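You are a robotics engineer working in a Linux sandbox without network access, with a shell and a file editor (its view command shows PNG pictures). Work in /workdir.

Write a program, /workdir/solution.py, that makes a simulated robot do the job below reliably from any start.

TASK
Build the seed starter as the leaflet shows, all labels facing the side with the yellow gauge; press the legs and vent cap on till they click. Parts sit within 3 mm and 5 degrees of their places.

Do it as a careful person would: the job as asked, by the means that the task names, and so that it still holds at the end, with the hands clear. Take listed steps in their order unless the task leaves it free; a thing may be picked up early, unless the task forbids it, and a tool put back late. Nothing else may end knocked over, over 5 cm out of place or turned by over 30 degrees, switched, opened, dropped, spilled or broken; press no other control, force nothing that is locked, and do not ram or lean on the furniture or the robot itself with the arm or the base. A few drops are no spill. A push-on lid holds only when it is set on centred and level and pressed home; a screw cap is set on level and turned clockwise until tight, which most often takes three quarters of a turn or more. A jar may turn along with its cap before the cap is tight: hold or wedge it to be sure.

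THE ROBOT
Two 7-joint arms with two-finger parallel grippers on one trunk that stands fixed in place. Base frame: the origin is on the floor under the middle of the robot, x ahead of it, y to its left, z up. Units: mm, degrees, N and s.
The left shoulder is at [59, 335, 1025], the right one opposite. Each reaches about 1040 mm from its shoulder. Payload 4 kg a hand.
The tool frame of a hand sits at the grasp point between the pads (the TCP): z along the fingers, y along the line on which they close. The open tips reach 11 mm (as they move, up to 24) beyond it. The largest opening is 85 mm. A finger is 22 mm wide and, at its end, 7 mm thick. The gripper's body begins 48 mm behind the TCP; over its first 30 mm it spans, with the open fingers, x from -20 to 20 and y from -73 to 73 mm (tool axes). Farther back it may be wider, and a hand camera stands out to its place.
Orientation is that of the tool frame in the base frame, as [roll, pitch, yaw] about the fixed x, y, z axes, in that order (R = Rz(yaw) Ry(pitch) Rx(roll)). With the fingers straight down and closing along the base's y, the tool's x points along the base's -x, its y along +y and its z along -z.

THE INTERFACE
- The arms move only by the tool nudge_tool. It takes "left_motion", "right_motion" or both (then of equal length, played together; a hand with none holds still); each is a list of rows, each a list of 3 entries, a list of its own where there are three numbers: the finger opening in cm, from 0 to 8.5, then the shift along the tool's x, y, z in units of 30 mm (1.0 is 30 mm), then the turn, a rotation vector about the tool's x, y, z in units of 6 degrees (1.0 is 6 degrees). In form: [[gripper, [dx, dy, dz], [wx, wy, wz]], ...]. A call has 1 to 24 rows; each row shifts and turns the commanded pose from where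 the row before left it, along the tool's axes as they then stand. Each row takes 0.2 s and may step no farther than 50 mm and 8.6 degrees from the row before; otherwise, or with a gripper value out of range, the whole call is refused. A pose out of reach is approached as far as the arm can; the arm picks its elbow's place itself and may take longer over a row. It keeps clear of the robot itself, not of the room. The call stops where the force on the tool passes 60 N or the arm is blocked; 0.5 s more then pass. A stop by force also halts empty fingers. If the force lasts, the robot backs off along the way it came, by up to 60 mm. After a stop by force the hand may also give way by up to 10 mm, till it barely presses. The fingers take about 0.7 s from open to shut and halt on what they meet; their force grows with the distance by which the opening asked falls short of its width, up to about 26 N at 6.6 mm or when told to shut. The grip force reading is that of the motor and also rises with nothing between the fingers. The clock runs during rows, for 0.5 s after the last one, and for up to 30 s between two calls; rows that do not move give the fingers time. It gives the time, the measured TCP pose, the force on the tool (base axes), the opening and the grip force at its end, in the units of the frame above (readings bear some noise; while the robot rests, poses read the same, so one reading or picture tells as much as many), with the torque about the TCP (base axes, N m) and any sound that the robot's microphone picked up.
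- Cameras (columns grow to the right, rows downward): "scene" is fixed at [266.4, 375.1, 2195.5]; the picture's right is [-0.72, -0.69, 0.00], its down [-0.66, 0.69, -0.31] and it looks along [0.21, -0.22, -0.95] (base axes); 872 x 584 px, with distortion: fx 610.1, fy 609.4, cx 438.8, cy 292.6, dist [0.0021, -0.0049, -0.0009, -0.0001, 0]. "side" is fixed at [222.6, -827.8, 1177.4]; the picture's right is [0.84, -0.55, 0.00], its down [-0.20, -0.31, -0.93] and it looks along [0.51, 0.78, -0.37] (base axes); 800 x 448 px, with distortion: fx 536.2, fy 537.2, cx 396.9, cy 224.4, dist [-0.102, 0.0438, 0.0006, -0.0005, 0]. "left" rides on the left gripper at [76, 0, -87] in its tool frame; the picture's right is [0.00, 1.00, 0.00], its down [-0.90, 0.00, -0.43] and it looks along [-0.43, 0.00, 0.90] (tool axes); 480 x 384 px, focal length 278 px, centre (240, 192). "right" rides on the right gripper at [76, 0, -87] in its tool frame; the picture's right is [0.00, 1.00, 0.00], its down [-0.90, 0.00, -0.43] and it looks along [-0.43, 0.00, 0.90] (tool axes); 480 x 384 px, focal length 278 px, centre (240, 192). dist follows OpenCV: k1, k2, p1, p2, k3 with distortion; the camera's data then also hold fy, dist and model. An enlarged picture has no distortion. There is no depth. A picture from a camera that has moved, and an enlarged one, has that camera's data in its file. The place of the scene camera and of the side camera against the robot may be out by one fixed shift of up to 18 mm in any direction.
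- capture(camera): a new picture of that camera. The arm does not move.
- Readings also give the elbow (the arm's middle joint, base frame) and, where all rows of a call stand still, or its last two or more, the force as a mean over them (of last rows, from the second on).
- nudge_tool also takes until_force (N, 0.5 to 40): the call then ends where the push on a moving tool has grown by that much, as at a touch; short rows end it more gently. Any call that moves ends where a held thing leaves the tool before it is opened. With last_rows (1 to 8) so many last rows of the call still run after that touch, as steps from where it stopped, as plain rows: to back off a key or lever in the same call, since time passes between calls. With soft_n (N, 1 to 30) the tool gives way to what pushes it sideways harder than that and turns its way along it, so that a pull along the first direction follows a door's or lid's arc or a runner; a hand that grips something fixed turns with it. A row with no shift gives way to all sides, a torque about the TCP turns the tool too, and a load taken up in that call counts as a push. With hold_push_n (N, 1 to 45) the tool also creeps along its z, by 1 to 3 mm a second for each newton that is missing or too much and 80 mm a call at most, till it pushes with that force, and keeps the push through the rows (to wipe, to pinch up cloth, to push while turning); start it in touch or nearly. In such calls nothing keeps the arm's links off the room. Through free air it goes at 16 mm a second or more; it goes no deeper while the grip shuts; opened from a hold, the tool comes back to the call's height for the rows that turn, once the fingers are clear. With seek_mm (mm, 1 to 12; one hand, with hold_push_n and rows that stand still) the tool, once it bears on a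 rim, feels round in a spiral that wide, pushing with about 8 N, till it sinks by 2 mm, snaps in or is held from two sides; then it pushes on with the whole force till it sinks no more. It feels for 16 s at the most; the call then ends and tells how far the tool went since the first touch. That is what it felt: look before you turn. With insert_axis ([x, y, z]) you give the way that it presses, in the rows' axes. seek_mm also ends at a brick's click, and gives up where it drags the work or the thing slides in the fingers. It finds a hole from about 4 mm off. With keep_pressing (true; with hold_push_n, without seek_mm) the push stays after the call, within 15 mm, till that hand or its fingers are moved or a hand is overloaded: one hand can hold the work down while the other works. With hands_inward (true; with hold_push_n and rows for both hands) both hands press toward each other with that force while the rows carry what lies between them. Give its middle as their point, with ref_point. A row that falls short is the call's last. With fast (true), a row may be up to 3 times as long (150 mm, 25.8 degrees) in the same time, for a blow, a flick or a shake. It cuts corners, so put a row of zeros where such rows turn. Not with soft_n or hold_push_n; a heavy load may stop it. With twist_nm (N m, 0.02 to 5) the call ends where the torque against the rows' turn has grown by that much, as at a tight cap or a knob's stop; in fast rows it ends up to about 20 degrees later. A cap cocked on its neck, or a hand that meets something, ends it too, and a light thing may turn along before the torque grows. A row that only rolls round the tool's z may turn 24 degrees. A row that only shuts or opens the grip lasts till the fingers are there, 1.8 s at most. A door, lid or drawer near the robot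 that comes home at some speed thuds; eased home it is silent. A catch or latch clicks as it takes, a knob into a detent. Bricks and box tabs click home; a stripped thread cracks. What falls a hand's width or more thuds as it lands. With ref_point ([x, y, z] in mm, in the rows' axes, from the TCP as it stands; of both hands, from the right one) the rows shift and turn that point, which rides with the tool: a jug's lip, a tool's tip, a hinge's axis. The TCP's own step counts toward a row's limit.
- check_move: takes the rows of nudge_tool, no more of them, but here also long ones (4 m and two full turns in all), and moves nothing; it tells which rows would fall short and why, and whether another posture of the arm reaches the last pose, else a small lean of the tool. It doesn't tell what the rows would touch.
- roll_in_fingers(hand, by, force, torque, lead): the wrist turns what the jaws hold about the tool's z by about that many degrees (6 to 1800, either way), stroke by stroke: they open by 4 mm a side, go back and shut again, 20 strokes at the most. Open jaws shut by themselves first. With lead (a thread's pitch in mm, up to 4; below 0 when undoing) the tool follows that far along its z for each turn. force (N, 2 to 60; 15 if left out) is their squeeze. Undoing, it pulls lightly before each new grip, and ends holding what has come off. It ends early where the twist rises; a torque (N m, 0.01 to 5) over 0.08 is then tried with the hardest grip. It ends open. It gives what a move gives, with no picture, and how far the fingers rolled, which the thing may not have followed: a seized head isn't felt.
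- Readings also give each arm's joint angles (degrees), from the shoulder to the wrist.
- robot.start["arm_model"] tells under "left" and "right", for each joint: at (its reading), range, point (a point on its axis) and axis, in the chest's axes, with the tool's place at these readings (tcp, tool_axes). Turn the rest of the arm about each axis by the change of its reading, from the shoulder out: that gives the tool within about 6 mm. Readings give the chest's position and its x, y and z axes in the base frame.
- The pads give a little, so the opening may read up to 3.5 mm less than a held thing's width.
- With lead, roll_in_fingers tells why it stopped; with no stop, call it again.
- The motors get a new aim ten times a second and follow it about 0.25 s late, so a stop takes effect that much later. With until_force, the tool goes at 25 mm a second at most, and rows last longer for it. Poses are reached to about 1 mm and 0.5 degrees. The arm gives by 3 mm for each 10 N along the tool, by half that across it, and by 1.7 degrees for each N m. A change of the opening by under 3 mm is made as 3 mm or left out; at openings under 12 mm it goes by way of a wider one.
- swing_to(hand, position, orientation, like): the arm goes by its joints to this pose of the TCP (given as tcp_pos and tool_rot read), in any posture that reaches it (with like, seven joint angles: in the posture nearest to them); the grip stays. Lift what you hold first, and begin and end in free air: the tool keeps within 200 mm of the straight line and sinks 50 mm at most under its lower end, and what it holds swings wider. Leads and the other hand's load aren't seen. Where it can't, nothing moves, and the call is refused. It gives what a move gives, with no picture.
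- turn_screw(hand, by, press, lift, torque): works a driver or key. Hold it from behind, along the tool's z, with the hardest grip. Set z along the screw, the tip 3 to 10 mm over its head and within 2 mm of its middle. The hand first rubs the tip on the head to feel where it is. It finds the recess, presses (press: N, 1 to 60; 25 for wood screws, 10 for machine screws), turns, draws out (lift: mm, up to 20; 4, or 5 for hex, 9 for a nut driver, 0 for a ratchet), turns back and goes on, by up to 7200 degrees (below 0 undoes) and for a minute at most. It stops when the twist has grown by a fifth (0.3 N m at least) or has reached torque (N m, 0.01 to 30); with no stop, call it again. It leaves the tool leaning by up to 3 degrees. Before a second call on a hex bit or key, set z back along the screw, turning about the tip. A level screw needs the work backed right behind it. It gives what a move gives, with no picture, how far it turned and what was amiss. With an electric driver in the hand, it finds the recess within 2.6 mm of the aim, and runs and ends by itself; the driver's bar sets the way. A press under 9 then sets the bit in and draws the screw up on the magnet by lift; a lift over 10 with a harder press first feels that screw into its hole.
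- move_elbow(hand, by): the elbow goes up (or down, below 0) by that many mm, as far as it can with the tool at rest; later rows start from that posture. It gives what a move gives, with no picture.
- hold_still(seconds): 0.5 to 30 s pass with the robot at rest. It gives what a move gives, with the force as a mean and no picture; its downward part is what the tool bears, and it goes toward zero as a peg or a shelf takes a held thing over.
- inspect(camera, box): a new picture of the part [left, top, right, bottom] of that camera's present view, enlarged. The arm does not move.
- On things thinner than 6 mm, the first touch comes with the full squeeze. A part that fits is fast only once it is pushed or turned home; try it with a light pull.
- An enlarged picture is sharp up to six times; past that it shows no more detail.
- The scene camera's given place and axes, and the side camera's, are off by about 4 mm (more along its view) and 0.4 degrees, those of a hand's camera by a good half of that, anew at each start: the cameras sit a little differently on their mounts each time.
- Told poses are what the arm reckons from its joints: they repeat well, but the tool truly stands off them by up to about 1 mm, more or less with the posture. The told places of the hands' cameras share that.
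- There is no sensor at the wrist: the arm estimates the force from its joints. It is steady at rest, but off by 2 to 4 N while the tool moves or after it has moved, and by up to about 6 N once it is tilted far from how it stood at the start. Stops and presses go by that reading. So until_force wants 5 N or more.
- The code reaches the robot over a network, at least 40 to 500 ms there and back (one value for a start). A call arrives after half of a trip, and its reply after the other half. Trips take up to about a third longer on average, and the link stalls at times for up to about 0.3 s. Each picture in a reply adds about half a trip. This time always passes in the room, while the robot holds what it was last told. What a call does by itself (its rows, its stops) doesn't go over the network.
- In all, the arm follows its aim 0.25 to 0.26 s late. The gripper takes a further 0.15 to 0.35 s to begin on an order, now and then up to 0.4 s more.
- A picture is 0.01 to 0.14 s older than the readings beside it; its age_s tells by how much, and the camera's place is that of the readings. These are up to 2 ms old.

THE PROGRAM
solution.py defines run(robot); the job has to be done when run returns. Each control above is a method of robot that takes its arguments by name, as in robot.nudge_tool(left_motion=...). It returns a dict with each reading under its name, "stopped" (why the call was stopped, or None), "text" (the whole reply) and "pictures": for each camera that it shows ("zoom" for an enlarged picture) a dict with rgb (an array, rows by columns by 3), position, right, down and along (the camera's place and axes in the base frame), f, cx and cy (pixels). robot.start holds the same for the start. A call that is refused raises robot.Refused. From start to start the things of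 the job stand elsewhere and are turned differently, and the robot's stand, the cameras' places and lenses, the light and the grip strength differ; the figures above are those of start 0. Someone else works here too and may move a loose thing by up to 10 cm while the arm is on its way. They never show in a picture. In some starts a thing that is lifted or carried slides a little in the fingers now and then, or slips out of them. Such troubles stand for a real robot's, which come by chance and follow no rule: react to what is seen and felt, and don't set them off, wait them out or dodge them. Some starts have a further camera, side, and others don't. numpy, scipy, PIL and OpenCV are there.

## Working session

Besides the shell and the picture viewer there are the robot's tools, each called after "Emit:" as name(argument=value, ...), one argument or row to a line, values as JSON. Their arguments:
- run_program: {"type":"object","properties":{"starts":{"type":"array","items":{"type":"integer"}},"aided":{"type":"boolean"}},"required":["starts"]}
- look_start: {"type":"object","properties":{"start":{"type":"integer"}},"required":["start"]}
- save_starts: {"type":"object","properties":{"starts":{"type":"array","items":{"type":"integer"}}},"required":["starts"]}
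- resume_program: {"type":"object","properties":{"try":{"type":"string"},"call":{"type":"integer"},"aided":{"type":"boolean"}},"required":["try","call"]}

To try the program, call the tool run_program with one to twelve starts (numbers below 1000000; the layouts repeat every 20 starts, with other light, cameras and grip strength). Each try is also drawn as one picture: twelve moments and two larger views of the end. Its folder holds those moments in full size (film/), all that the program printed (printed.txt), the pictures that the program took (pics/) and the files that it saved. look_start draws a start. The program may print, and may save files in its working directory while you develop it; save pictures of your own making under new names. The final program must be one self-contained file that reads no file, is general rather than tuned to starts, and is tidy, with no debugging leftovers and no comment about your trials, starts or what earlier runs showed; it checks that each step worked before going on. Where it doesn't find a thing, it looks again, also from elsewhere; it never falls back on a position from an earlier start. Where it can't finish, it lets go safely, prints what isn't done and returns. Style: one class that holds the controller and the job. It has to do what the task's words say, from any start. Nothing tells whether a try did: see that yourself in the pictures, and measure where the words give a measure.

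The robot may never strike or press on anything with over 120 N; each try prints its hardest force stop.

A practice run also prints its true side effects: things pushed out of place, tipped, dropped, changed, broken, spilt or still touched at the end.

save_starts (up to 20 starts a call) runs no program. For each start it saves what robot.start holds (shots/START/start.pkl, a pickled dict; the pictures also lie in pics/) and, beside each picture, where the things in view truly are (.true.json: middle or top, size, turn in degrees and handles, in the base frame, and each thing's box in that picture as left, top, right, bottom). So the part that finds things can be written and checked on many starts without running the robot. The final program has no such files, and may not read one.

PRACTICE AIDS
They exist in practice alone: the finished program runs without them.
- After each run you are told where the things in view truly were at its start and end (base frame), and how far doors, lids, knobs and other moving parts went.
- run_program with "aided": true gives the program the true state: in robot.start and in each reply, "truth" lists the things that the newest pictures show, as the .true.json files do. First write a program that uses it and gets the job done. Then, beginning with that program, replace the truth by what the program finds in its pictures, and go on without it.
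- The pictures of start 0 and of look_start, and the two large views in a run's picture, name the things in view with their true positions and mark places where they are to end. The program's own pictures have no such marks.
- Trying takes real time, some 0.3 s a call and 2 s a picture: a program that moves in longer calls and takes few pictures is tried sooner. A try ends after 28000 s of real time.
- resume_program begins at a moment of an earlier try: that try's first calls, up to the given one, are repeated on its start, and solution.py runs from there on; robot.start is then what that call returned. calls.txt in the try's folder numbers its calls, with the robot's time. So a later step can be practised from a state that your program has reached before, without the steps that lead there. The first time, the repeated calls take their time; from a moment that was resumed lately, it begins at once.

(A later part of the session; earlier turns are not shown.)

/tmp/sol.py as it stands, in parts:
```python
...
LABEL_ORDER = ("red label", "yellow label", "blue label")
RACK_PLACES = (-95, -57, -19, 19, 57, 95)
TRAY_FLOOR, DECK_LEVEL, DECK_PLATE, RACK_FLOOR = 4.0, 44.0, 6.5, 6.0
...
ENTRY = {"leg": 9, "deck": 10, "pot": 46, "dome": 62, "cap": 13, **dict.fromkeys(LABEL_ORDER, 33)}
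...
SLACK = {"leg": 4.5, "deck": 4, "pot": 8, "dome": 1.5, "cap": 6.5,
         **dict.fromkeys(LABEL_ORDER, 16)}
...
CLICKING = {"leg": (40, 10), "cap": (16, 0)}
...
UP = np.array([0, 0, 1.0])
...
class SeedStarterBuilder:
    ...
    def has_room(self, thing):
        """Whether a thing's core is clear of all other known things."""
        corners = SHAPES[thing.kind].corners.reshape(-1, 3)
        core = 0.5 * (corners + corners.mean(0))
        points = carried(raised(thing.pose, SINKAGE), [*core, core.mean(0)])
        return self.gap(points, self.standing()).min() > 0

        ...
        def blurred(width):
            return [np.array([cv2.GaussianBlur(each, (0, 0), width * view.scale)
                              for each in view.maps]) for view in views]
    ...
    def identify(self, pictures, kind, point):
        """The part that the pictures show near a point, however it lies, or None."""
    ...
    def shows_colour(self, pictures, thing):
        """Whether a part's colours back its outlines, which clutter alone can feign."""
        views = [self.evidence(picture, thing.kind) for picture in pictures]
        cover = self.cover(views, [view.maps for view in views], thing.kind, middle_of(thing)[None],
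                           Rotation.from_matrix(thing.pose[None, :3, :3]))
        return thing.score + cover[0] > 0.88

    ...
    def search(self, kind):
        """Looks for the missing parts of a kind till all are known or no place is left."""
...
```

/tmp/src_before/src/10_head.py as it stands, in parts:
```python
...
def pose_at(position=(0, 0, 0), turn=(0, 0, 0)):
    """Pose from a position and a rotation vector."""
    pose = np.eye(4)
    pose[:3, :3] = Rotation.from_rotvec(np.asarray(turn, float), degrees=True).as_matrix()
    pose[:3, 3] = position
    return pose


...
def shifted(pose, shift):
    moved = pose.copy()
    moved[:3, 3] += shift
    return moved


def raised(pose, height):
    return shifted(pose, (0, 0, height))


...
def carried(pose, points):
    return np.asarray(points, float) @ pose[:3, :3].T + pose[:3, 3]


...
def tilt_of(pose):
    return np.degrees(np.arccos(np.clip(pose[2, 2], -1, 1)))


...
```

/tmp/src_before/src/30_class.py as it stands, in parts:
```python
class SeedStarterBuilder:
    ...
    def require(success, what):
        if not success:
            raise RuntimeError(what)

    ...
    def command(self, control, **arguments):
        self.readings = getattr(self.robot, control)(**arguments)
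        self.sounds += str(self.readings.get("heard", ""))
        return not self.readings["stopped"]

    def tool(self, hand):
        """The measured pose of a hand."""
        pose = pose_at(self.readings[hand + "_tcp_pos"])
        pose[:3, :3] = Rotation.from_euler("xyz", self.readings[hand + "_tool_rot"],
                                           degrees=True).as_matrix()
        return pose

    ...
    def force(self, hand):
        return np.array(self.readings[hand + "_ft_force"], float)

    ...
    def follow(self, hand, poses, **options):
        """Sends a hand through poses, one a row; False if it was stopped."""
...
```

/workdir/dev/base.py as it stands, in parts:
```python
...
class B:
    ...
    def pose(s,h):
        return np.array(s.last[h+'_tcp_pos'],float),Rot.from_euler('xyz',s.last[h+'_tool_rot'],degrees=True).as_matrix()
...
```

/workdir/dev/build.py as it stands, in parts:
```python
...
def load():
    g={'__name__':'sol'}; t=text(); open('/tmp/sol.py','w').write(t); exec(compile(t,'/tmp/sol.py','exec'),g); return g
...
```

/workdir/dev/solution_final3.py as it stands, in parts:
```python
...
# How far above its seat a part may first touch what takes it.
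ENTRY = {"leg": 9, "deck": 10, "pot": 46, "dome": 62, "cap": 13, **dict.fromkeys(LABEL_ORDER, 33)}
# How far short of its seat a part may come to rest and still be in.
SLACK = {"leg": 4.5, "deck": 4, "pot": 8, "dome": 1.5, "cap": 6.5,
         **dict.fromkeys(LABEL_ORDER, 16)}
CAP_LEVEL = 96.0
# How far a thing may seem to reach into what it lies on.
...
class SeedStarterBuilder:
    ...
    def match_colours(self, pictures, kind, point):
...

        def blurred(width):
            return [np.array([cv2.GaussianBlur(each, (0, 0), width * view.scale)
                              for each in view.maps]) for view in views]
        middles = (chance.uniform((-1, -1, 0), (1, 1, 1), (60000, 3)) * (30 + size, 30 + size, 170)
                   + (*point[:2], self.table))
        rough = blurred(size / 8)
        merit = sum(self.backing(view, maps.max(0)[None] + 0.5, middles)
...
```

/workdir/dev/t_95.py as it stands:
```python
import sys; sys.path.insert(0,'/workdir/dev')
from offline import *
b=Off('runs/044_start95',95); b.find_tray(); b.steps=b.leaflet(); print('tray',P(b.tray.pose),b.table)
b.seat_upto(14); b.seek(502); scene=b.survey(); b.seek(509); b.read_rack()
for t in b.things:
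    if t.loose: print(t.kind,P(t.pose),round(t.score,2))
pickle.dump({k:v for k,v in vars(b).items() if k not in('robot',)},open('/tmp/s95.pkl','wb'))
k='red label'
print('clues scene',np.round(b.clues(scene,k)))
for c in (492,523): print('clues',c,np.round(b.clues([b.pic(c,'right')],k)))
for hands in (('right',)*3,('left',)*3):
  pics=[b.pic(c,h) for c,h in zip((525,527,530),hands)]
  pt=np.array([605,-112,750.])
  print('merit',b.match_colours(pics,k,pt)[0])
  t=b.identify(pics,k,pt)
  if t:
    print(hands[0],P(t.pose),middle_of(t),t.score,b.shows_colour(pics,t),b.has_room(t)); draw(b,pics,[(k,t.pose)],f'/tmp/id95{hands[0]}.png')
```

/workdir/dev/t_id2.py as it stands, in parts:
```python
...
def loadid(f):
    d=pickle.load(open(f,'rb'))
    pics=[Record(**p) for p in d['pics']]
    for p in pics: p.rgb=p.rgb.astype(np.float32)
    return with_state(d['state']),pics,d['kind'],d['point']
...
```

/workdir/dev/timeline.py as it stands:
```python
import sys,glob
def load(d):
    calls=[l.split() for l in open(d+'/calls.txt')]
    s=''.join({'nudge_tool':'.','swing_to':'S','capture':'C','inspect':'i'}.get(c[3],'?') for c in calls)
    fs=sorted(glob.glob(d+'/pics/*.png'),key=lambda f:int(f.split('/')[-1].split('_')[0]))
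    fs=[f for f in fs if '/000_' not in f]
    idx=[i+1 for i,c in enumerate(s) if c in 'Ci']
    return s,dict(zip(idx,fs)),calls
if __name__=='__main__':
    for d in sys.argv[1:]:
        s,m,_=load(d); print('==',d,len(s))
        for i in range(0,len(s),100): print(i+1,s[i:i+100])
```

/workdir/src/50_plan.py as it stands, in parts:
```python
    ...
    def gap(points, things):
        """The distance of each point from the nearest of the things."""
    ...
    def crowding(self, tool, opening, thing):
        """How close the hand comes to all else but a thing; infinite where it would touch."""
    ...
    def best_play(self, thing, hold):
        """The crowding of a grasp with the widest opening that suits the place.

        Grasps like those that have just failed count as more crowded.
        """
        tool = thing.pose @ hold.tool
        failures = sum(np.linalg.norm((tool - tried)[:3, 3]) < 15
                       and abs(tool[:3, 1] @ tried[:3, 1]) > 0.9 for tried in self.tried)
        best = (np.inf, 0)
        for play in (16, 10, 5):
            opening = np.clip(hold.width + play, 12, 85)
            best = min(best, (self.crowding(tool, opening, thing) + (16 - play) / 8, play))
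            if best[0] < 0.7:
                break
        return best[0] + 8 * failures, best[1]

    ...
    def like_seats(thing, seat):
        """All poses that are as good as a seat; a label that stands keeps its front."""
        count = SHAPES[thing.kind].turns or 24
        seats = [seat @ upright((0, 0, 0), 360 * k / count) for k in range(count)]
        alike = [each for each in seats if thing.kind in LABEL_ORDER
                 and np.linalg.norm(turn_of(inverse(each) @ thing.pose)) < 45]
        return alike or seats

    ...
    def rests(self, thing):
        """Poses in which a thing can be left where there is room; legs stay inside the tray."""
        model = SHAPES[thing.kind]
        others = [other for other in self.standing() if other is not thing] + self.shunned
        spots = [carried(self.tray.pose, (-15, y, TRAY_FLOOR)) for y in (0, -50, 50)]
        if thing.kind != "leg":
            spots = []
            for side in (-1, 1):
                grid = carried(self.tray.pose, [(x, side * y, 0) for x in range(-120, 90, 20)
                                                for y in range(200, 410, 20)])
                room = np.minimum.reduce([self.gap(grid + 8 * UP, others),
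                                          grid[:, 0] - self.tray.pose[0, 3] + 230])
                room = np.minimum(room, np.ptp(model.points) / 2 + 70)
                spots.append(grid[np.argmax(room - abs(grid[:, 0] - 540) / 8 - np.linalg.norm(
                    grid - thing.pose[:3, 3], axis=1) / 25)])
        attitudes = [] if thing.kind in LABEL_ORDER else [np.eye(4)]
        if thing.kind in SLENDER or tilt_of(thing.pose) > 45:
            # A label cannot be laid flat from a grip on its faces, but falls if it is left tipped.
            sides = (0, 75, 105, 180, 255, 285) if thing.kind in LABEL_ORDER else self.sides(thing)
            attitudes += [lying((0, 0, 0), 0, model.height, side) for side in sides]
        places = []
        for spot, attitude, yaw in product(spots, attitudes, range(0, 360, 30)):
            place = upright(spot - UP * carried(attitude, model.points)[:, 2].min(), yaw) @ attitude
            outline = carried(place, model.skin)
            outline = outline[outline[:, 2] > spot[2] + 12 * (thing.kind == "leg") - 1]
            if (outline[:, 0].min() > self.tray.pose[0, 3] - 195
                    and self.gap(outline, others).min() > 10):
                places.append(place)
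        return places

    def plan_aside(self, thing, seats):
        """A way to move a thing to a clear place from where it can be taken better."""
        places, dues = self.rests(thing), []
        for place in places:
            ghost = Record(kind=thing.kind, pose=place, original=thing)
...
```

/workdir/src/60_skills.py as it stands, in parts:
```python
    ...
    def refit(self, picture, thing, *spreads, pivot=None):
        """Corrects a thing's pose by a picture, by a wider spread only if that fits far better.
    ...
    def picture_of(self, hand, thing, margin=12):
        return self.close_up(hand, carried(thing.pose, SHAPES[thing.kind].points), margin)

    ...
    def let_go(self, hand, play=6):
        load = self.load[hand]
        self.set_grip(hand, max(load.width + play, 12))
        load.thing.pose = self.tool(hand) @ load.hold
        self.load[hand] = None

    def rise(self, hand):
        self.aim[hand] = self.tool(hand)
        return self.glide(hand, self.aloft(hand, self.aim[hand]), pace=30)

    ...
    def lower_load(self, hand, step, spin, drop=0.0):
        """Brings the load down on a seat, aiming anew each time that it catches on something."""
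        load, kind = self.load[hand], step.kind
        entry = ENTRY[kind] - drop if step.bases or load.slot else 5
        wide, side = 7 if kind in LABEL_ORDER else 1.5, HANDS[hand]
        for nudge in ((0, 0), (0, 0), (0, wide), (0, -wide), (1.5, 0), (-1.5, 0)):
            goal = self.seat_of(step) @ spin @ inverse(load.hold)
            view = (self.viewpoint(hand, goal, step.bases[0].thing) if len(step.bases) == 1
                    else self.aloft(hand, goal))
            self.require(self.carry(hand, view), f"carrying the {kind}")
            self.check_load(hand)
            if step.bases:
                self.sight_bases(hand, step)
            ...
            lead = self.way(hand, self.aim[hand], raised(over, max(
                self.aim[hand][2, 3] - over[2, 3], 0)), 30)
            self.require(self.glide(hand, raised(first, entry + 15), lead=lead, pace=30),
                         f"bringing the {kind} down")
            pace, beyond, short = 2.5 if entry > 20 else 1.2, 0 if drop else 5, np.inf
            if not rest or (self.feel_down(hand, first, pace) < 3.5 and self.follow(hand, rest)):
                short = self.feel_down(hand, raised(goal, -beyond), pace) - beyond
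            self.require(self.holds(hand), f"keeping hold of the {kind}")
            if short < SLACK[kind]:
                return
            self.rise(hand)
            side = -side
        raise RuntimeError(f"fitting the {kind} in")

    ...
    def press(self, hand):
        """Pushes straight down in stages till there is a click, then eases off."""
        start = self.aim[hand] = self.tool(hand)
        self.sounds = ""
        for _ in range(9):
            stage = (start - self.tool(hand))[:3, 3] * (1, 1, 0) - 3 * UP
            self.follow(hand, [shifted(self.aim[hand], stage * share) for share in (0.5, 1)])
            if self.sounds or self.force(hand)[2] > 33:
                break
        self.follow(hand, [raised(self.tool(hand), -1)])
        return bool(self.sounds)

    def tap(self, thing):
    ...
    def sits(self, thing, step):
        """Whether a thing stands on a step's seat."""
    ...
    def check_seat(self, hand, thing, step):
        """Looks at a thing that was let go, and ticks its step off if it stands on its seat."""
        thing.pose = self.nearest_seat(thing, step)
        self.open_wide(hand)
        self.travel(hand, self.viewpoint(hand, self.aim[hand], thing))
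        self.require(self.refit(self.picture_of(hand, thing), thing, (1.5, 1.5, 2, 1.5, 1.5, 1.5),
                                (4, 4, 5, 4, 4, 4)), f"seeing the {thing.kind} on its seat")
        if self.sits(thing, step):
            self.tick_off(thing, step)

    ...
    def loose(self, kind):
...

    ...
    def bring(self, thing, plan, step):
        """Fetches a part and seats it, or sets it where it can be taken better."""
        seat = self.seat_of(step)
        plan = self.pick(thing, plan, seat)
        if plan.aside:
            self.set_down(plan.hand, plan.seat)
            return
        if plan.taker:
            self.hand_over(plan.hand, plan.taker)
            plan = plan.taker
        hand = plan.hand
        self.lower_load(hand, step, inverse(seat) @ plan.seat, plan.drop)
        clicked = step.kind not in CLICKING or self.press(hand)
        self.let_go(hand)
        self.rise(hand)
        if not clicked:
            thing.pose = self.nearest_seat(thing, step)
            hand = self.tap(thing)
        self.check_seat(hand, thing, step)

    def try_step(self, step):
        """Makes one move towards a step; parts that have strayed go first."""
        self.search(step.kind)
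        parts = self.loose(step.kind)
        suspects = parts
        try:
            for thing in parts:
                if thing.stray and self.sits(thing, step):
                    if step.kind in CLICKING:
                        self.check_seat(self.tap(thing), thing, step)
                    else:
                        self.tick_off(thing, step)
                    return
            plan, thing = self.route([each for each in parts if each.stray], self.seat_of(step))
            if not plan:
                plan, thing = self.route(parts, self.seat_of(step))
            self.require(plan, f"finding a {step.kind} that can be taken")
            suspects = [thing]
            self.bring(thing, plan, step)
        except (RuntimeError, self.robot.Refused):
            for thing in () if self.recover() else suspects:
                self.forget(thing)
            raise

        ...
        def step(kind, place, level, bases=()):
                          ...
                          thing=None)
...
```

```bash
cd /workdir; cp -r src /tmp/src_final3; python - <<'E'
import re
def sub(f,a,b,n=1):
    s=open(f).read(); assert s.count(a)==n,(f,a,s.count(a)); open(f,'w').write(s.replace(a,b))
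H,C,S,PL='src/10_head.py','src/30_class.py','src/60_skills.py','src/50_plan.py'
sub(H,'CAP_LEVEL = 96.0','CAP_LEVEL = 98.0')
sub(H,'"dome": 62, "cap": 13,','"dome": 62, "cap": 11,')
sub(H,'"dome": 1.5, "cap": 6.5,','"dome": 1.5, "cap": 4.5,')
sub(C,'        self.sounds = ""\n','        self.clicked = False\n')
sub(C,'''        self.sounds += str(self.readings.get("heard", ""))
''','''        self.clicked |= "snap" in str(self.readings.get("heard"))
''')
sub(S,'''        self.sounds = ""
        for _ in range(9):
            stage = (start - self.tool(hand))[:3, 3] * (1, 1, 0) - 3 * UP
            self.follow(hand, [shifted(self.aim[hand], stage * share) for share in (0.5, 1)])
            if self.sounds or self.force(hand)[2] > 33:
                break
        self.follow(hand, [raised(self.tool(hand), -1)])
        return bool(self.sounds)
''','''        for _ in range(9):
            if self.clicked or self.force(hand)[2] > 33:
                break
            stage = (start - self.tool(hand))[:3, 3] * (1, 1, 0) - 3 * UP
            self.follow(hand, [shifted(self.aim[hand], stage * share) for share in (0.5, 1)])
        self.follow(hand, [raised(self.tool(hand), -1)])
''')
sub(S,'''            if short < SLACK[kind]:
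''','''            if short < SLACK[kind] or self.clicked:
''')
sub(S,'''        """Looks at a thing that was let go, and ticks its step off if it stands on its seat."""
''','''        """Looks at a thing that was let go, and ticks its step off if it has clicked or sits."""
''')
sub(S,'''        self.require(self.refit(self.picture_of(hand, thing), thing, (1.5, 1.5, 2, 1.5, 1.5, 1.5),
                                (4, 4, 5, 4, 4, 4)), f"seeing the {thing.kind} on its seat")
        if self.sits(thing, step):
''','''        seen = self.refit(self.picture_of(hand, thing), thing, (1.5, 1.5, 2, 1.5, 1.5, 1.5),
                          (4, 4, 5, 4, 4, 4))
        self.require(seen or self.clicked, f"seeing the {thing.kind} on its seat")
        if self.clicked or self.sits(thing, step):
''')
sub(S,'''        clicked = step.kind not in CLICKING or self.press(hand)
        self.let_go(hand)
        self.rise(hand)
        if not clicked:
''','''        if step.kind in CLICKING:
            self.press(hand)
        self.let_go(hand)
        self.rise(hand)
        if step.kind in CLICKING and not self.clicked:
''')
sub(S,'''        suspects = parts
        try:
''','''        suspects, self.clicked = parts, False
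        try:
''')
# B
sub(PL,'''        best = (np.inf, 0)
        for play in (16, 10, 5):
''','''        best = (np.inf, 0)
        for play in (16, 10, 5) if self.crowding(tool, hold.width, thing) < np.inf else ():
''')
# C
sub(S,'''        entry = ENTRY[kind] - drop if step.bases or load.slot else 5
''','''        slotted = kind in LABEL_ORDER and tilt_of(step.seat) < 45
        entry = ENTRY[kind] - drop if step.bases or slotted else 5
''')
sub(PL,'''                places.append(place)
        return places
''','''                places.append(place)
        for rack, slot in product(self.loose("rack") * (thing.kind in LABEL_ORDER), RACK_PLACES):
            place = rack.pose @ pose_at((0, slot, RACK_FLOOR))
            if self.gap(carried(place, [(0, 0, 45), (0, 0, 75)]), others).min() > 18:
                places += self.like_seats(thing, place)
        return places
''')
E
grep -n "sounds" src/*.py; cat dev/t_99.py; cat dev/t_99b.py; cat dev/t_95b.py; cat dev/t_id3.py; cat dev/build.py
```

```text
src/30_class.py:7:        self.sounds = ""
src/30_class.py:37:        self.sounds += str(self.readings.get("heard", ""))
src/60_skills.py:261:        self.sounds = ""
src/60_skills.py:265:            if self.sounds or self.force(hand)[2] > 33:
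src/60_skills.py:268:        return bool(self.sounds)
import sys; sys.path.insert(0,'/workdir/dev')
from offline import *
b=Off('runs/044_start99',99); b.find_tray(); b.steps=b.leaflet(); print('tray',P(b.tray.pose),b.table)
b.survey(); b.read_rack()
b.things=[t for t in b.things if not(t.loose and t.kind in('leg','pot','deck'))]
b.seat_upto(11)
red=[t for t in b.things if t.kind=='red label']; red=max(red,key=lambda t:t.pose[1,3]); b.forget(red)
for t in b.things:
    if t.loose: print(t.kind,P(t.pose),round(t.score,2))
pickle.dump({k:v for k,v in vars(b).items() if k not in('robot',)},open('/tmp/s99.pkl','wb'))
k='red label'
cl=b.clues([b.pic(376,'right')],k); print('clues',np.round(cl))
pics=[b.pic(c,h) for c,h in zip((378,380,385),('right','right','left'))]
pt=cl[0]
print('merit',b.match_colours(pics,k,pt)[0])
t=b.identify(pics,k,pt)
if t:
    print(P(t.pose),middle_of(t),t.score,b.shows_colour(pics,t),b.has_room(t)); draw(b,pics,[(k,t.pose)],f'/tmp/id99.png')
    b.things.append(t)
    plan,_=b.route([t],b.seat_of(b.steps[11])); print(plan and (plan.cost,plan.hand,plan.aside,plan.grasp.lean,plan.grasp.width))
import sys; sys.path.insert(0,'/workdir/dev')
from offline import *
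b=Off('runs/044_start99',99); vars(b).update(pickle.load(open('/tmp/s99.pkl','rb')))
k='red label'
pics=[b.pic(c,h) for c,h in zip((378,380,385),('right','right','left'))]
t=b.identify(pics,k,np.array([674,-160,766.])); b.things.append(t)
seats=b.like_seats(t,b.seat_of(b.steps[11])); print([P(s) for s in seats], b.shoulder)
for gr in b.grasps(t):
    tool=t.pose@gr.tool
    print('w%4.1f lean %3d head %4.0f cost %4.1f'%(gr.width,gr.lean,azimuth(tool[:3,0]),gr.cost),' '.join('%s %5.1f %5.1f'%(h[0],b.effort(h,tool,60),b.effort(h,seats[0]@gr.tool,48)) for h in HANDS),'crowd %.1f'%b.best_play(t,gr)[0],'seat %.1f'%b.crowding(seats[0]@gr.tool,gr.width+5,t))
print(len(b.rests(t)))
import sys; sys.path.insert(0,'/workdir/dev')
from offline import *
b=Off('runs/044_start95',95); vars(b).update(pickle.load(open('/tmp/s95.pkl','rb')))
k='red label'
pics=[b.pic(c,h) for c,h in zip((492,525,527,530),('right',)*4)]+[b.pic(506,'scene')]
rows=[[],[],[]]
for p in pics:
    v=b.evidence(p,k); t=b.tints(p)
    px=b.project(p,np.array([[605,-112,755.]]))[0][0].astype(int); print(px,p.pose[:3,3].round(),v.scale)
    x,y=np.clip(px[0]-120,0,p.rgb.shape[1]-240),np.clip(px[1]-120,0,p.rgb.shape[0]-240); w=np.s_[y:y+240,x:x+240]
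    rows[0].append(np.clip(p.rgb,0,255)[w]); rows[1].append(np.dstack([(v.maps[0]+1)*127]*3)[w])
    rows[2].append(np.dstack([np.clip(t[...,0]*300,0,255)]*3)[w])
    m=t[w][...,0]>0.33
    print(np.percentile(t[w][m],[10,50,90],axis=0).round(2).T.tolist() if m.any() else None)
Image.fromarray(np.vstack([np.hstack(r) for r in rows]).astype(np.uint8)).resize((1800,1080),Image.NEAREST).save('/tmp/ev.png')
from t_id2 import *
for f in sys.argv[1:]:
    b,pics,kind,pt=loadid(f)
    t0=time.time(); t=b.identify(pics,kind,pt)
    print(f.split('runs/')[1],kind,'%.0fs'%(time.time()-t0), t and (P(t.pose),round(float(t.score),2),'room',bool(b.has_room(t)),'colour',kind=='dome' or bool(b.shows_colour(pics,t))),flush=True)
import glob,sys
def text(): return ''.join(open(f).read() for f in sorted(glob.glob('/workdir/src/*.py')))
def load():
    g={'__name__':'sol'}; t=text(); open('/tmp/sol.py','w').write(t); exec(compile(t,'/tmp/sol.py','exec'),g); return g
if __name__=='__main__':
    t=text()
    for f in sys.argv[1:]: t+='\n\n'+open(f).read()
    compile(t,'solution.py','exec'); open('/workdir/solution.py','w').write(t)Traceback (most recent call last):
  File "<stdin>", line 5, in <module>
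  File "<stdin>", line 3, in sub
AssertionError: ('src/10_head.py', 'CAP_LEVEL = 96.0', 0)
```

```bash
cd /workdir; cat > dev/sub.py <<'E'
def sub(f,a,b,n=1):
    s=open(f).read(); assert s.count(a)==n,(f,a,s.count(a)); open(f,'w').write(s.replace(a,b))
H,K,C,V,SV,ST,PL,S=['/workdir/src/'+f+'.py' for f in ('10_head','20_parts','30_class','40_vision','45_survey','47_strays','50_plan','60_skills')]
E
python - <<'E'
import sys; sys.path.insert(0,'dev')
from sub import *
sub(K,'CAP_LEVEL = 96.0','CAP_LEVEL = 98.0')
sub(K,'"dome": 62, "cap": 13,','"dome": 62, "cap": 11,')
sub(K,'"dome": 1.5, "cap": 6.5,','"dome": 1.5, "cap": 4.5,')
sub(C,'        self.sounds = ""\n','        self.clicked = False\n')
sub(C,'''        self.sounds += str(self.readings.get("heard", ""))
''','''        self.clicked |= "snap" in str(self.readings.get("heard"))
''')
sub(S,'''        self.sounds = ""
        for _ in range(9):
            stage = (start - self.tool(hand))[:3, 3] * (1, 1, 0) - 3 * UP
            self.follow(hand, [shifted(self.aim[hand], stage * share) for share in (0.5, 1)])
            if self.sounds or self.force(hand)[2] > 33:
                break
        self.follow(hand, [raised(self.tool(hand), -1)])
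        return bool(self.sounds)
''','''        for _ in range(9):
            if self.clicked or self.force(hand)[2] > 33:
                break
            stage = (start - self.tool(hand))[:3, 3] * (1, 1, 0) - 3 * UP
            self.follow(hand, [shifted(self.aim[hand], stage * share) for share in (0.5, 1)])
        self.follow(hand, [raised(self.tool(hand), -1)])
''')
sub(S,'''            if short < SLACK[kind]:
''','''            if short < SLACK[kind] or self.clicked:
''')
sub(S,'''        """Looks at a thing that was let go, and ticks its step off if it stands on its seat."""
''','''        """Looks at a thing that was let go, and ticks its step off if it has clicked or sits."""
''')
sub(S,'''        self.require(self.refit(self.picture_of(hand, thing), thing, (1.5, 1.5, 2, 1.5, 1.5, 1.5),
                                (4, 4, 5, 4, 4, 4)), f"seeing the {thing.kind} on its seat")
        if self.sits(thing, step):
''','''        seen = self.refit(self.picture_of(hand, thing), thing, (1.5, 1.5, 2, 1.5, 1.5, 1.5),
                          (4, 4, 5, 4, 4, 4))
        self.require(seen or self.clicked, f"seeing the {thing.kind} on its seat")
        if self.clicked or self.sits(thing, step):
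''')
sub(S,'''        clicked = step.kind not in CLICKING or self.press(hand)
        self.let_go(hand)
        self.rise(hand)
        if not clicked:
''','''        if step.kind in CLICKING:
            self.press(hand)
        self.let_go(hand)
        self.rise(hand)
        if step.kind in CLICKING and not self.clicked:
''')
sub(S,'''        suspects = parts
        try:
''','''        suspects, self.clicked = parts, False
        try:
''')
# B
sub(PL,'''        best = (np.inf, 0)
        for play in (16, 10, 5):
''','''        best = (np.inf, 0)
        for play in (16, 10, 5) if self.crowding(tool, hold.width, thing) < np.inf else ():
''')
# C
sub(S,'''        entry = ENTRY[kind] - drop if step.bases or load.slot else 5
''','''        slotted = kind in LABEL_ORDER and tilt_of(step.seat) < 45
        entry = ENTRY[kind] - drop if step.bases or slotted else 5
''')
sub(PL,'''                places.append(place)
        return places
''','''                places.append(place)
        for rack, slot in product(self.loose("rack") * (thing.kind in LABEL_ORDER), RACK_PLACES):
            place = rack.pose @ pose_at((0, slot, RACK_FLOOR))
            if self.gap(carried(place, [(0, 0, 45), (0, 0, 75)]), others).min() > 18:
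                places += self.like_seats(thing, place)
        return places
''')
E
grep -n "sounds" src/*.py; python dev/t_99.py; cat dev/t_id2.py; ls runs/*/id*.pkl | wc -l; nproc
```

```text
tray [713.9 69.7 740.1 | yaw 0 tilt 0] 740.0503119747624
dome [810.4 341.6 740.0 | yaw -2 tilt 0] 0.39
block [563.0 -228.2 739.1 | yaw 0 tilt 1] 0.97
rack [669.8 -219.4 740.1 | yaw -2 tilt 0] 0.84
cap [588.5 346.5 740.1 | yaw 0 tilt 0] 0.95
blue label [665.8 -314.3 746.1 | yaw -2 tilt 0] 1.0
yellow label [667.4 -276.3 746.1 | yaw -2 tilt 0] 1.0
red label [669.0 -238.3 746.1 | yaw -2 tilt 0] 1.0
blue label [670.6 -200.4 746.1 | yaw -2 tilt 0] 1.0
yellow label [673.8 -124.4 746.1 | yaw -2 tilt 0] 1.0
clues [[ 674. -160.  766.]
 [ 679.   33.  805.]
 [ 727.   33.  805.]]
merit 0.2854980678288806
[669.8 -173.1 750.9 | yaw -5 tilt 18] [ 673.04564553 -161.46812525  789.00918803] 0.7972972972972973 True True
(np.float64(7.919284632725281), 'right', True, 10, 2.2)
from t_phantom import *
def loadid(f):
    d=pickle.load(open(f,'rb'))
    pics=[Record(**p) for p in d['pics']]
    for p in pics: p.rgb=p.rgb.astype(np.float32)
    return with_state(d['state']),pics,d['kind'],d['point']
def P(p): 
    return '%s z-axis %s x-axis %s'%(p[:3,3].round(1),p[:3,2].round(2),p[:3,0].round(2))
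if __name__=='__main__':
  for f in sys.argv[1:]:
    b,pics,kind,pt=loadid(f)
    print(f,kind,pt.round())
    merit,poses=b.match_colours(pics,kind,pt)
    print('merit',merit)
    guesses,spread=b.likely_poses(pics,kind,pt)
    screens=b.screens(part(kind,upright(pt)))
    for g in guesses:
        pose,score=b.fit(pics,kind,g,spread,None,screens)
        print('  ',P(g),'->',P(pose),'%.2f'%score)
411
2
```

```bash
cd /workdir; python - <<'E'
import sys; sys.path.insert(0,'dev')
from sub import *
sub(ST,'''        def blurred(width):
            return [np.array([cv2.GaussianBlur(each, (0, 0), width * view.scale)
                              for each in view.maps]) for view in views]
''','''        def blurred(width):
            """The maps, widened first so that a thing seen edge-on does not fade out."""
            return [np.array([cv2.GaussianBlur(
                cv2.dilate(each, np.ones((2 * int(0.7 * width * view.scale) + 1,) * 2)), (0, 0),
                width * view.scale) for each in view.maps]) for view in views]
''')
E
python dev/t_95.py; cat dev/t_phantom.py | head -30; grep -h IDENT runs/04[03]*/log.txt runs/039*/log.txt | sed 's/^ *//' | awk '{print $2,$3, ($0 ~ /None/)}' | sed 's/@[0-9]*//' | sort | uniq -c
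```

```text
tray [714.4 69.5 739.5 | yaw -0 tilt 0] 739.4769958149665
dome [862.1 371.2 738.2 | yaw 7 tilt 0] 0.82
block [562.1 -229.8 739.4 | yaw -0 tilt 0] 0.98
rack [644.3 -242.3 739.5 | yaw -0 tilt 0] 0.92
cap [549.4 -78.5 739.6 | yaw -0 tilt 0] 1.0
blue label [643.8 -337.3 745.5 | yaw -0 tilt 0] 1.0
yellow label [644.0 -299.3 745.5 | yaw -0 tilt 0] 1.0
clues scene []
clues 492 [[673.  94. 805.]]
clues 523 [[ 591.  -85.  739.]
 [ 597. -118.  739.]]
merit 0.21077318287201022
right [603.4 -151.5 746.5 | yaw -1 tilt 78] [ 603.91209752 -112.35105795  754.71276364] 0.9979123173277662 True True
merit 0.13541281133250072
# merits and scores of real finds (id*.pkl) and of the looks at straw in 031_start74
from env import *
from timeline import load
def with_state(state):
    b=builder(); vars(b).update(state); b.chance=np.random.default_rng(0); return b
def real():
    for f in sorted(glob.glob('/workdir/runs/02[0-9]*/id*.pkl')):
        d=pickle.load(open(f,'rb'))
        pics=[Record(**p) for p in d['pics']]
        for p in pics: p.rgb=p.rgb.astype(np.float32)
        yield f.split('runs/')[1],with_state(d['state']),pics,d['kind'],d['point']
def shot(f):
    j=json.load(open(f[:-3]+'json')); j['rgb']=cv2.imread(f)[:,:,::-1]; return j
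def straw():
    s,m,_=load('/workdir/runs/031_start74')
    st=pickle.load(open(sorted(glob.glob('/workdir/runs/029_start54/state*.pkl'),key=lambda f:int(f.split('state')[1][:-4]))[0],'rb'))
    b=with_state(st); b.things=[t for t in b.things if t.kind!='leg']
    def pic(k,cam):
        p=b.unpack(shot(m[k]),'scene'); p.pose=p.told.copy(); p.camera=cam; return p
    ks=sorted(m)
    b.note_white([pic(k,'left') for k in ks[1:6]]); b.note_white([pic(k,'right') for k in ks[6:11]])
    for trip in ((71,73,76),(81,84,87),(104,106,108),(111,114,116),(118,121,124),(141,143,145),(148,151,153)):
        cam='right'
        pics=[pic(k,cam) for k in trip]
        A=np.zeros((3,3)); v=np.zeros(3)
        for p in pics:
            r=unit(p.pose[:3,:3]@np.r_[(np.array([240,192])-p.centre)/p.focal,1]); M=np.eye(3)-np.outer(r,r); A+=M; v+=M@p.pose[:3,3]
        pt=np.linalg.solve(A,v); pt[2]=740
        yield 'straw%d'%trip[0],b,pics,'leg',pt
if __name__=='__main__':
     14 blue label 0
      4 cap  0
    138 cap  1
     19 deck  0
      2 deck  1
     19 dome  0
     34 dome  1
     12 leg  0
      7 leg  1
     19 pot  0
     22 red label 0
      6 yellow label 0
     20 yellow label 1
```

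```bash
cd /workdir; grep -E "IDENT (yellow label|leg|deck).*None" runs/04[03]*/log.txt runs/039*/log.txt | sed 's/  */ /g' | awk -F: '{print $1}' | uniq -c; grep -E "IDENT (cap|dome).*None" runs/04[03]*/log.txt runs/039*/log.txt | awk -F: '{print $1}' | uniq -c; cat dev/env.py
```

```text
      7 runs/043_start3/log.txt
      1 runs/043_start6/log.txt
      1 runs/039_start12/log.txt
     14 runs/039_start13/log.txt
      6 runs/039_start9/log.txt
     10 runs/040_start11/log.txt
     11 runs/040_start8/log.txt
      1 runs/043_start6/log.txt
     60 runs/039_start1/log.txt
      4 runs/039_start12/log.txt
     74 runs/039_start18/log.txt
     11 runs/039_start5/log.txt
      1 runs/039_start9/log.txt
import sys,time,json,pickle,glob,os; sys.path.insert(0,'/workdir/dev'); import build
G=build.load(); globals().update({k:v for k,v in G.items() if k!='__name__'})
np.set_printoptions(suppress=True,precision=2,linewidth=200)
def builder(s=0): return SeedStarterBuilder(Record(start=pickle.load(open(f'/workdir/shots/{s%20}/start.pkl','rb'))))
def loadfit(f):
    d=pickle.load(open(f,'rb')); p=Record(**d['pic']); p.rgb=p.rgb.astype(np.float32); d['pic']=p; return Record(**d)
def P(T): return '[%.1f %.1f %.1f | yaw %.1f tilt %.1f]' % (*T[:3, 3], azimuth(T[:3, 2]) if 45 < tilt_of(T) < 135 else azimuth(T[:3, 0]), tilt_of(T))
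def back(pic,uv,z):
    r=pic.pose[:3,:3]@np.r_[(np.array(uv,float)-pic.centre)/pic.focal,1]; o=pic.pose[:3,3]; return o+r*(z-o[2])/r[2]
def overlay(b,pic,kind,poses,screens=(),sc=1):
    im=np.ascontiguousarray(pic.rgb[:,:,::-1].clip(0,255).astype(np.uint8)); im=cv2.resize(im,None,fx=sc,fy=sc,interpolation=cv2.INTER_CUBIC)
    for T,c in zip(poses,((0,255,255),(255,0,255),(0,255,0))):
        for u in b.project(pic,carried(T,b.outline(pic,kind,T,screens)[0]))[0]:
            u=(u+.5)*sc-.5; cv2.circle(im,(int(u[0]*16),int(u[1]*16)),12,c,-1,cv2.LINE_AA,4)
    return im
```

```bash
cd /workdir; grep -n -E "IDENT|DROPPED|FAIL|> install|set_down|> pick" runs/043_start3/log.txt | sed -n '/red label/,$p' | cut -c1-190 | head -70; echo; grep -n -E "IDENT|DROPPED|FAIL" runs/040_start8/log.txt | cut -c1-160 | head -40
```

```text
979:> install red label[701.0 129.8 772.1 | yaw -0.0 tilt 0.0] @596 t=1301
980:  > pick red label[594.4 -185.1 746.1 | yaw -0.1 tilt 0.0] plan(left cost 1.6 lean 20 w 2.2 play 16 drop 0) [700.1 127.2 772.1 | yaw -0.1 tilt 0.0] @596 t=1301
989:    DROPPED red label 0.02 [603.8 -175.7 841.0 | yaw -0.1 tilt 0.1] @605
991:    FAIL carrying the red label
1001:    IDENT red label @618 ('[601.0 -175.0 772.2 | yaw -179.4 tilt 100.9]', 0.99)
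1002:  > pick red label[601.0 -175.0 772.2 | yaw -179.4 tilt 100.9] plan(left cost 2.1 lean 10 w 18 play 16 drop 0.0) [700.1 127.2 772.1 | yaw -0.1 tilt 0.0] @618 t=1337
1026:> install yellow label[701.0 69.8 772.1 | yaw -0.0 tilt 0.0] @652 t=1426
1027:  > pick yellow label[595.2 -146.8 746.1 | yaw 0.0 tilt 0.0] plan(left cost 0.2 lean 20 w 2.2 play 16 drop 0) [700.6 68.2 772.1 | yaw 0.1 tilt 0.0] @652 t=1426
1046:> install blue label[700.9 9.8 772.1 | yaw -0.0 tilt 0.0] @673 t=1471
1047:  > pick blue label[595.5 -217.9 746.1 | yaw -0.1 tilt 0.0] plan(left cost 0.6 lean 30 w 2.2 play 16 drop 0) [701.6 7.3 772.1 | yaw -0.1 tilt 0.0] @673 t=1471
1067:> install red label[629.0 129.8 772.1 | yaw -0.0 tilt 0.0] @691 t=1502
1068:  > pick red label[595.9 -256.0 746.1 | yaw -0.2 tilt 0.0] plan(left cost 1.0 lean 30 w 2.2 play 16 drop 0) [628.2 127.2 772.1 | yaw -0.2 tilt 0.0] @691 t=1502
1088:> install yellow label[629.0 69.8 772.1 | yaw -0.0 tilt 0.0] @709 t=1534
1089:  > pick yellow label[595.7 -293.7 746.1 | yaw -0.1 tilt 0.0] plan(right cost 0.7 lean 10 w 2.2 play 16 drop 0) [629.8 67.2 772.1 | yaw -0.2 tilt 0.0] @709 t=1534
1107:> install blue label[628.9 9.8 772.1 | yaw -0.0 tilt 0.0] @731 t=1573
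1108:  > pick blue label[594.9 -332.2 746.1 | yaw -0.1 tilt 0.0] plan(right cost 0.1 lean 0 w 2.2 play 16 drop 0) [629.1 8.8 772.1 | yaw 0.6 tilt 0.0] @731 t=1573
1117:    DROPPED blue label 0.21 [605.3 -253.4 781.3 | yaw -0.1 tilt 0.4] @741
1119:    FAIL carrying the blue label
1122:      > set_down right [594.5 -332.2 746.1 | yaw -0.4 tilt 0.0] @744 t=1592
1132:  > pick blue label[594.5 -332.2 746.1 | yaw -0.4 tilt 0.0] plan(right cost 0.1 lean 0 w 2.2 play 16 drop 0) [629.1 8.8 772.1 | yaw 0.6 tilt 0.0] @750 t=1602
1150:> install dome[665.0 69.8 790.6 | yaw -0.0 tilt 0.0] @770 t=1631
1151:  > pick dome[869.6 409.0 739.0 | yaw 163.4 tilt 0.3] plan(left cost 0.6 lean 30 w 30 play 16 drop 0) [665.1 67.1 790.6 | yaw -0.2 tilt 0.0] @770 t=1631
1159:    DROPPED dome 0.70 [650.3 187.0 868.5 | yaw 175.6 tilt 0.1] @783
1161:    FAIL carrying the dome
1171:    IDENT dome @797 ('[642.7 178.4 797.5 | yaw 12.0 tilt 29.0]', 0.88)
1172:  > pick dome[642.7 178.4 797.5 | yaw 12.0 tilt 29.0] plan(left cost 0.2 lean 10 w 30 play 16 drop 0) [665.1 67.1 790.6 | yaw -0.2 tilt 0.0] @797 t=1689
1207:> install cap[665.0 69.8 886.6 | yaw -0.0 tilt 0.0] @820 t=1770
1208:  > pick cap[847.8 20.5 740.2 | yaw 0.1 tilt 0.0] plan(left cost 3.6 lean 30 w 38 play 16 drop 0) [666.2 69.1 886.6 | yaw 0.4 tilt 0.0] @820 t=1770

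413:    DROPPED red label 0.04 [523.3 -168.6 841.7 | yaw -0.1 tilt 0.1] @397
416:    FAIL carrying the red label
426:    IDENT red label @410 ('[585.7 -167.9 741.8 | yaw 178.3 tilt 69.5]', 1.0)
536:    DROPPED blue label 0.24 [531.8 -270.5 781.3 | yaw 0.0 tilt 0.2] @525
538:    FAIL carrying the blue label
548:    IDENT blue label @540 ('[531.4 -270.6 742.5 | yaw -3.3 tilt 90.0]', 1.0)
581:    DROPPED dome 0.77 [576.1 157.3 867.8 | yaw 176.7 tilt 0.1] @583
583:    FAIL carrying the dome
592:    IDENT dome @596 None
644:  FAIL finding a dome that can be taken
653:    IDENT dome @639 None
705:  FAIL finding a dome that can be taken
714:    IDENT dome @681 None
766:  FAIL finding a dome that can be taken
775:    IDENT dome @725 None
827:  FAIL finding a dome that can be taken
836:    IDENT dome @768 None
888:  FAIL finding a dome that can be taken
897:    IDENT dome @814 None
949:  FAIL finding a dome that can be taken
958:    IDENT dome @859 None
1010:  FAIL finding a dome that can be taken
1019:    IDENT dome @901 None
1071:  FAIL finding a dome that can be taken
1080:    IDENT dome @944 None
1132:  FAIL finding a dome that can be taken
1141:    IDENT dome @987 None
1193:  FAIL finding a dome that can be taken
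1202:    IDENT dome @1027 None
1254:  FAIL finding a dome that can be taken
```

```bash
cd /workdir; grep -n -E "IDENT|DROPPED|FAIL" runs/043_start3/log.txt | cut -c1-160 | head -24; cat > dev/t_reg.py <<'E'
# new identify against the logged result, on recorded identification pictures
from t_id2 import *
import re
def cases(pats):
    for pat in pats:
        for run in sorted(glob.glob('/workdir/runs/'+pat)):
            if not os.path.exists(run+'/log.txt'): continue
            nones=0
            for l in open(run+'/log.txt'):
                m=re.search(r'IDENT (.*) @(\d+) (.*)',l)
                if m and m.group(1)!='dome':
                    if m.group(3)=='None':
                        nones+=1
                        if nones>3: continue
                    yield run+'/id%s.pkl'%m.group(2),m.group(3)
if __name__=='__main__':
    part_,n=int(sys.argv[1]),int(sys.argv[2])
    for i,(f,old) in enumerate(cases(sys.argv[3:])):
        if i%n!=part_: continue
        b,pics,kind,pt=loadid(f); got=[]
        mc=b.match_colours
        def spy(*a):
            r=mc(*a); got.append(r[0]); return r
        b.match_colours=spy
        t0=time.time(); t=b.identify(pics,kind,pt)
        print(f.split('runs/')[1],kind,'%.0fs'%(time.time()-t0),'merit %.2f'%got[0],'OLD',old,'NEW',t and ('%s tilt %.0f'%(t.pose[:3,3].round(1),tilt_of(t.pose)),round(float(t.score),2),'room',bool(b.has_room(t)),'colour',bool(b.shows_colour(pics,t))),flush=True)
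E
cd dev; export OMP_NUM_THREADS=1 OPENBLAS_NUM_THREADS=1; (timeout 550 python t_reg.py 0 2 '043*' '040*' '039*' > /tmp/reg0.txt 2>&1 &) ; timeout 550 python t_reg.py 1 2 '043*' '040*' '039*' > /tmp/reg1.txt 2>&1; cat /tmp/reg0.txt /tmp/reg1.txt | wc -l
```

```text
111:    FAIL carrying the leg
120:    IDENT leg @103 None
168:    IDENT leg @120 None
174:    IDENT leg @131 None
210:    FAIL finding the leg at its place
246:    IDENT leg @159 None
299:    IDENT leg @178 None
305:    IDENT leg @188 None
478:    IDENT leg @269 None
688:    IDENT leg @333 ('[543.7 61.8 790.6 | yaw -155.8 tilt 179.8]', 0.98)
751:    FAIL lifting the deck
761:    IDENT deck @433 ('[759.5 -267.3 752.8 | yaw 168.7 tilt 0.3]', 0.78)
934:    FAIL gripping the pot
945:    IDENT pot @580 ('[838.7 131.3 740.0 | yaw 16.3 tilt 0.4]', 0.93)
989:    DROPPED red label 0.02 [603.8 -175.7 841.0 | yaw -0.1 tilt 0.1] @605
991:    FAIL carrying the red label
1001:    IDENT red label @618 ('[601.0 -175.0 772.2 | yaw -179.4 tilt 100.9]', 0.99)
1117:    DROPPED blue label 0.21 [605.3 -253.4 781.3 | yaw -0.1 tilt 0.4] @741
1119:    FAIL carrying the blue label
1159:    DROPPED dome 0.70 [650.3 187.0 868.5 | yaw 175.6 tilt 0.1] @783
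1161:    FAIL carrying the dome
1171:    IDENT dome @797 ('[642.7 178.4 797.5 | yaw 12.0 tilt 29.0]', 0.88)
115
```

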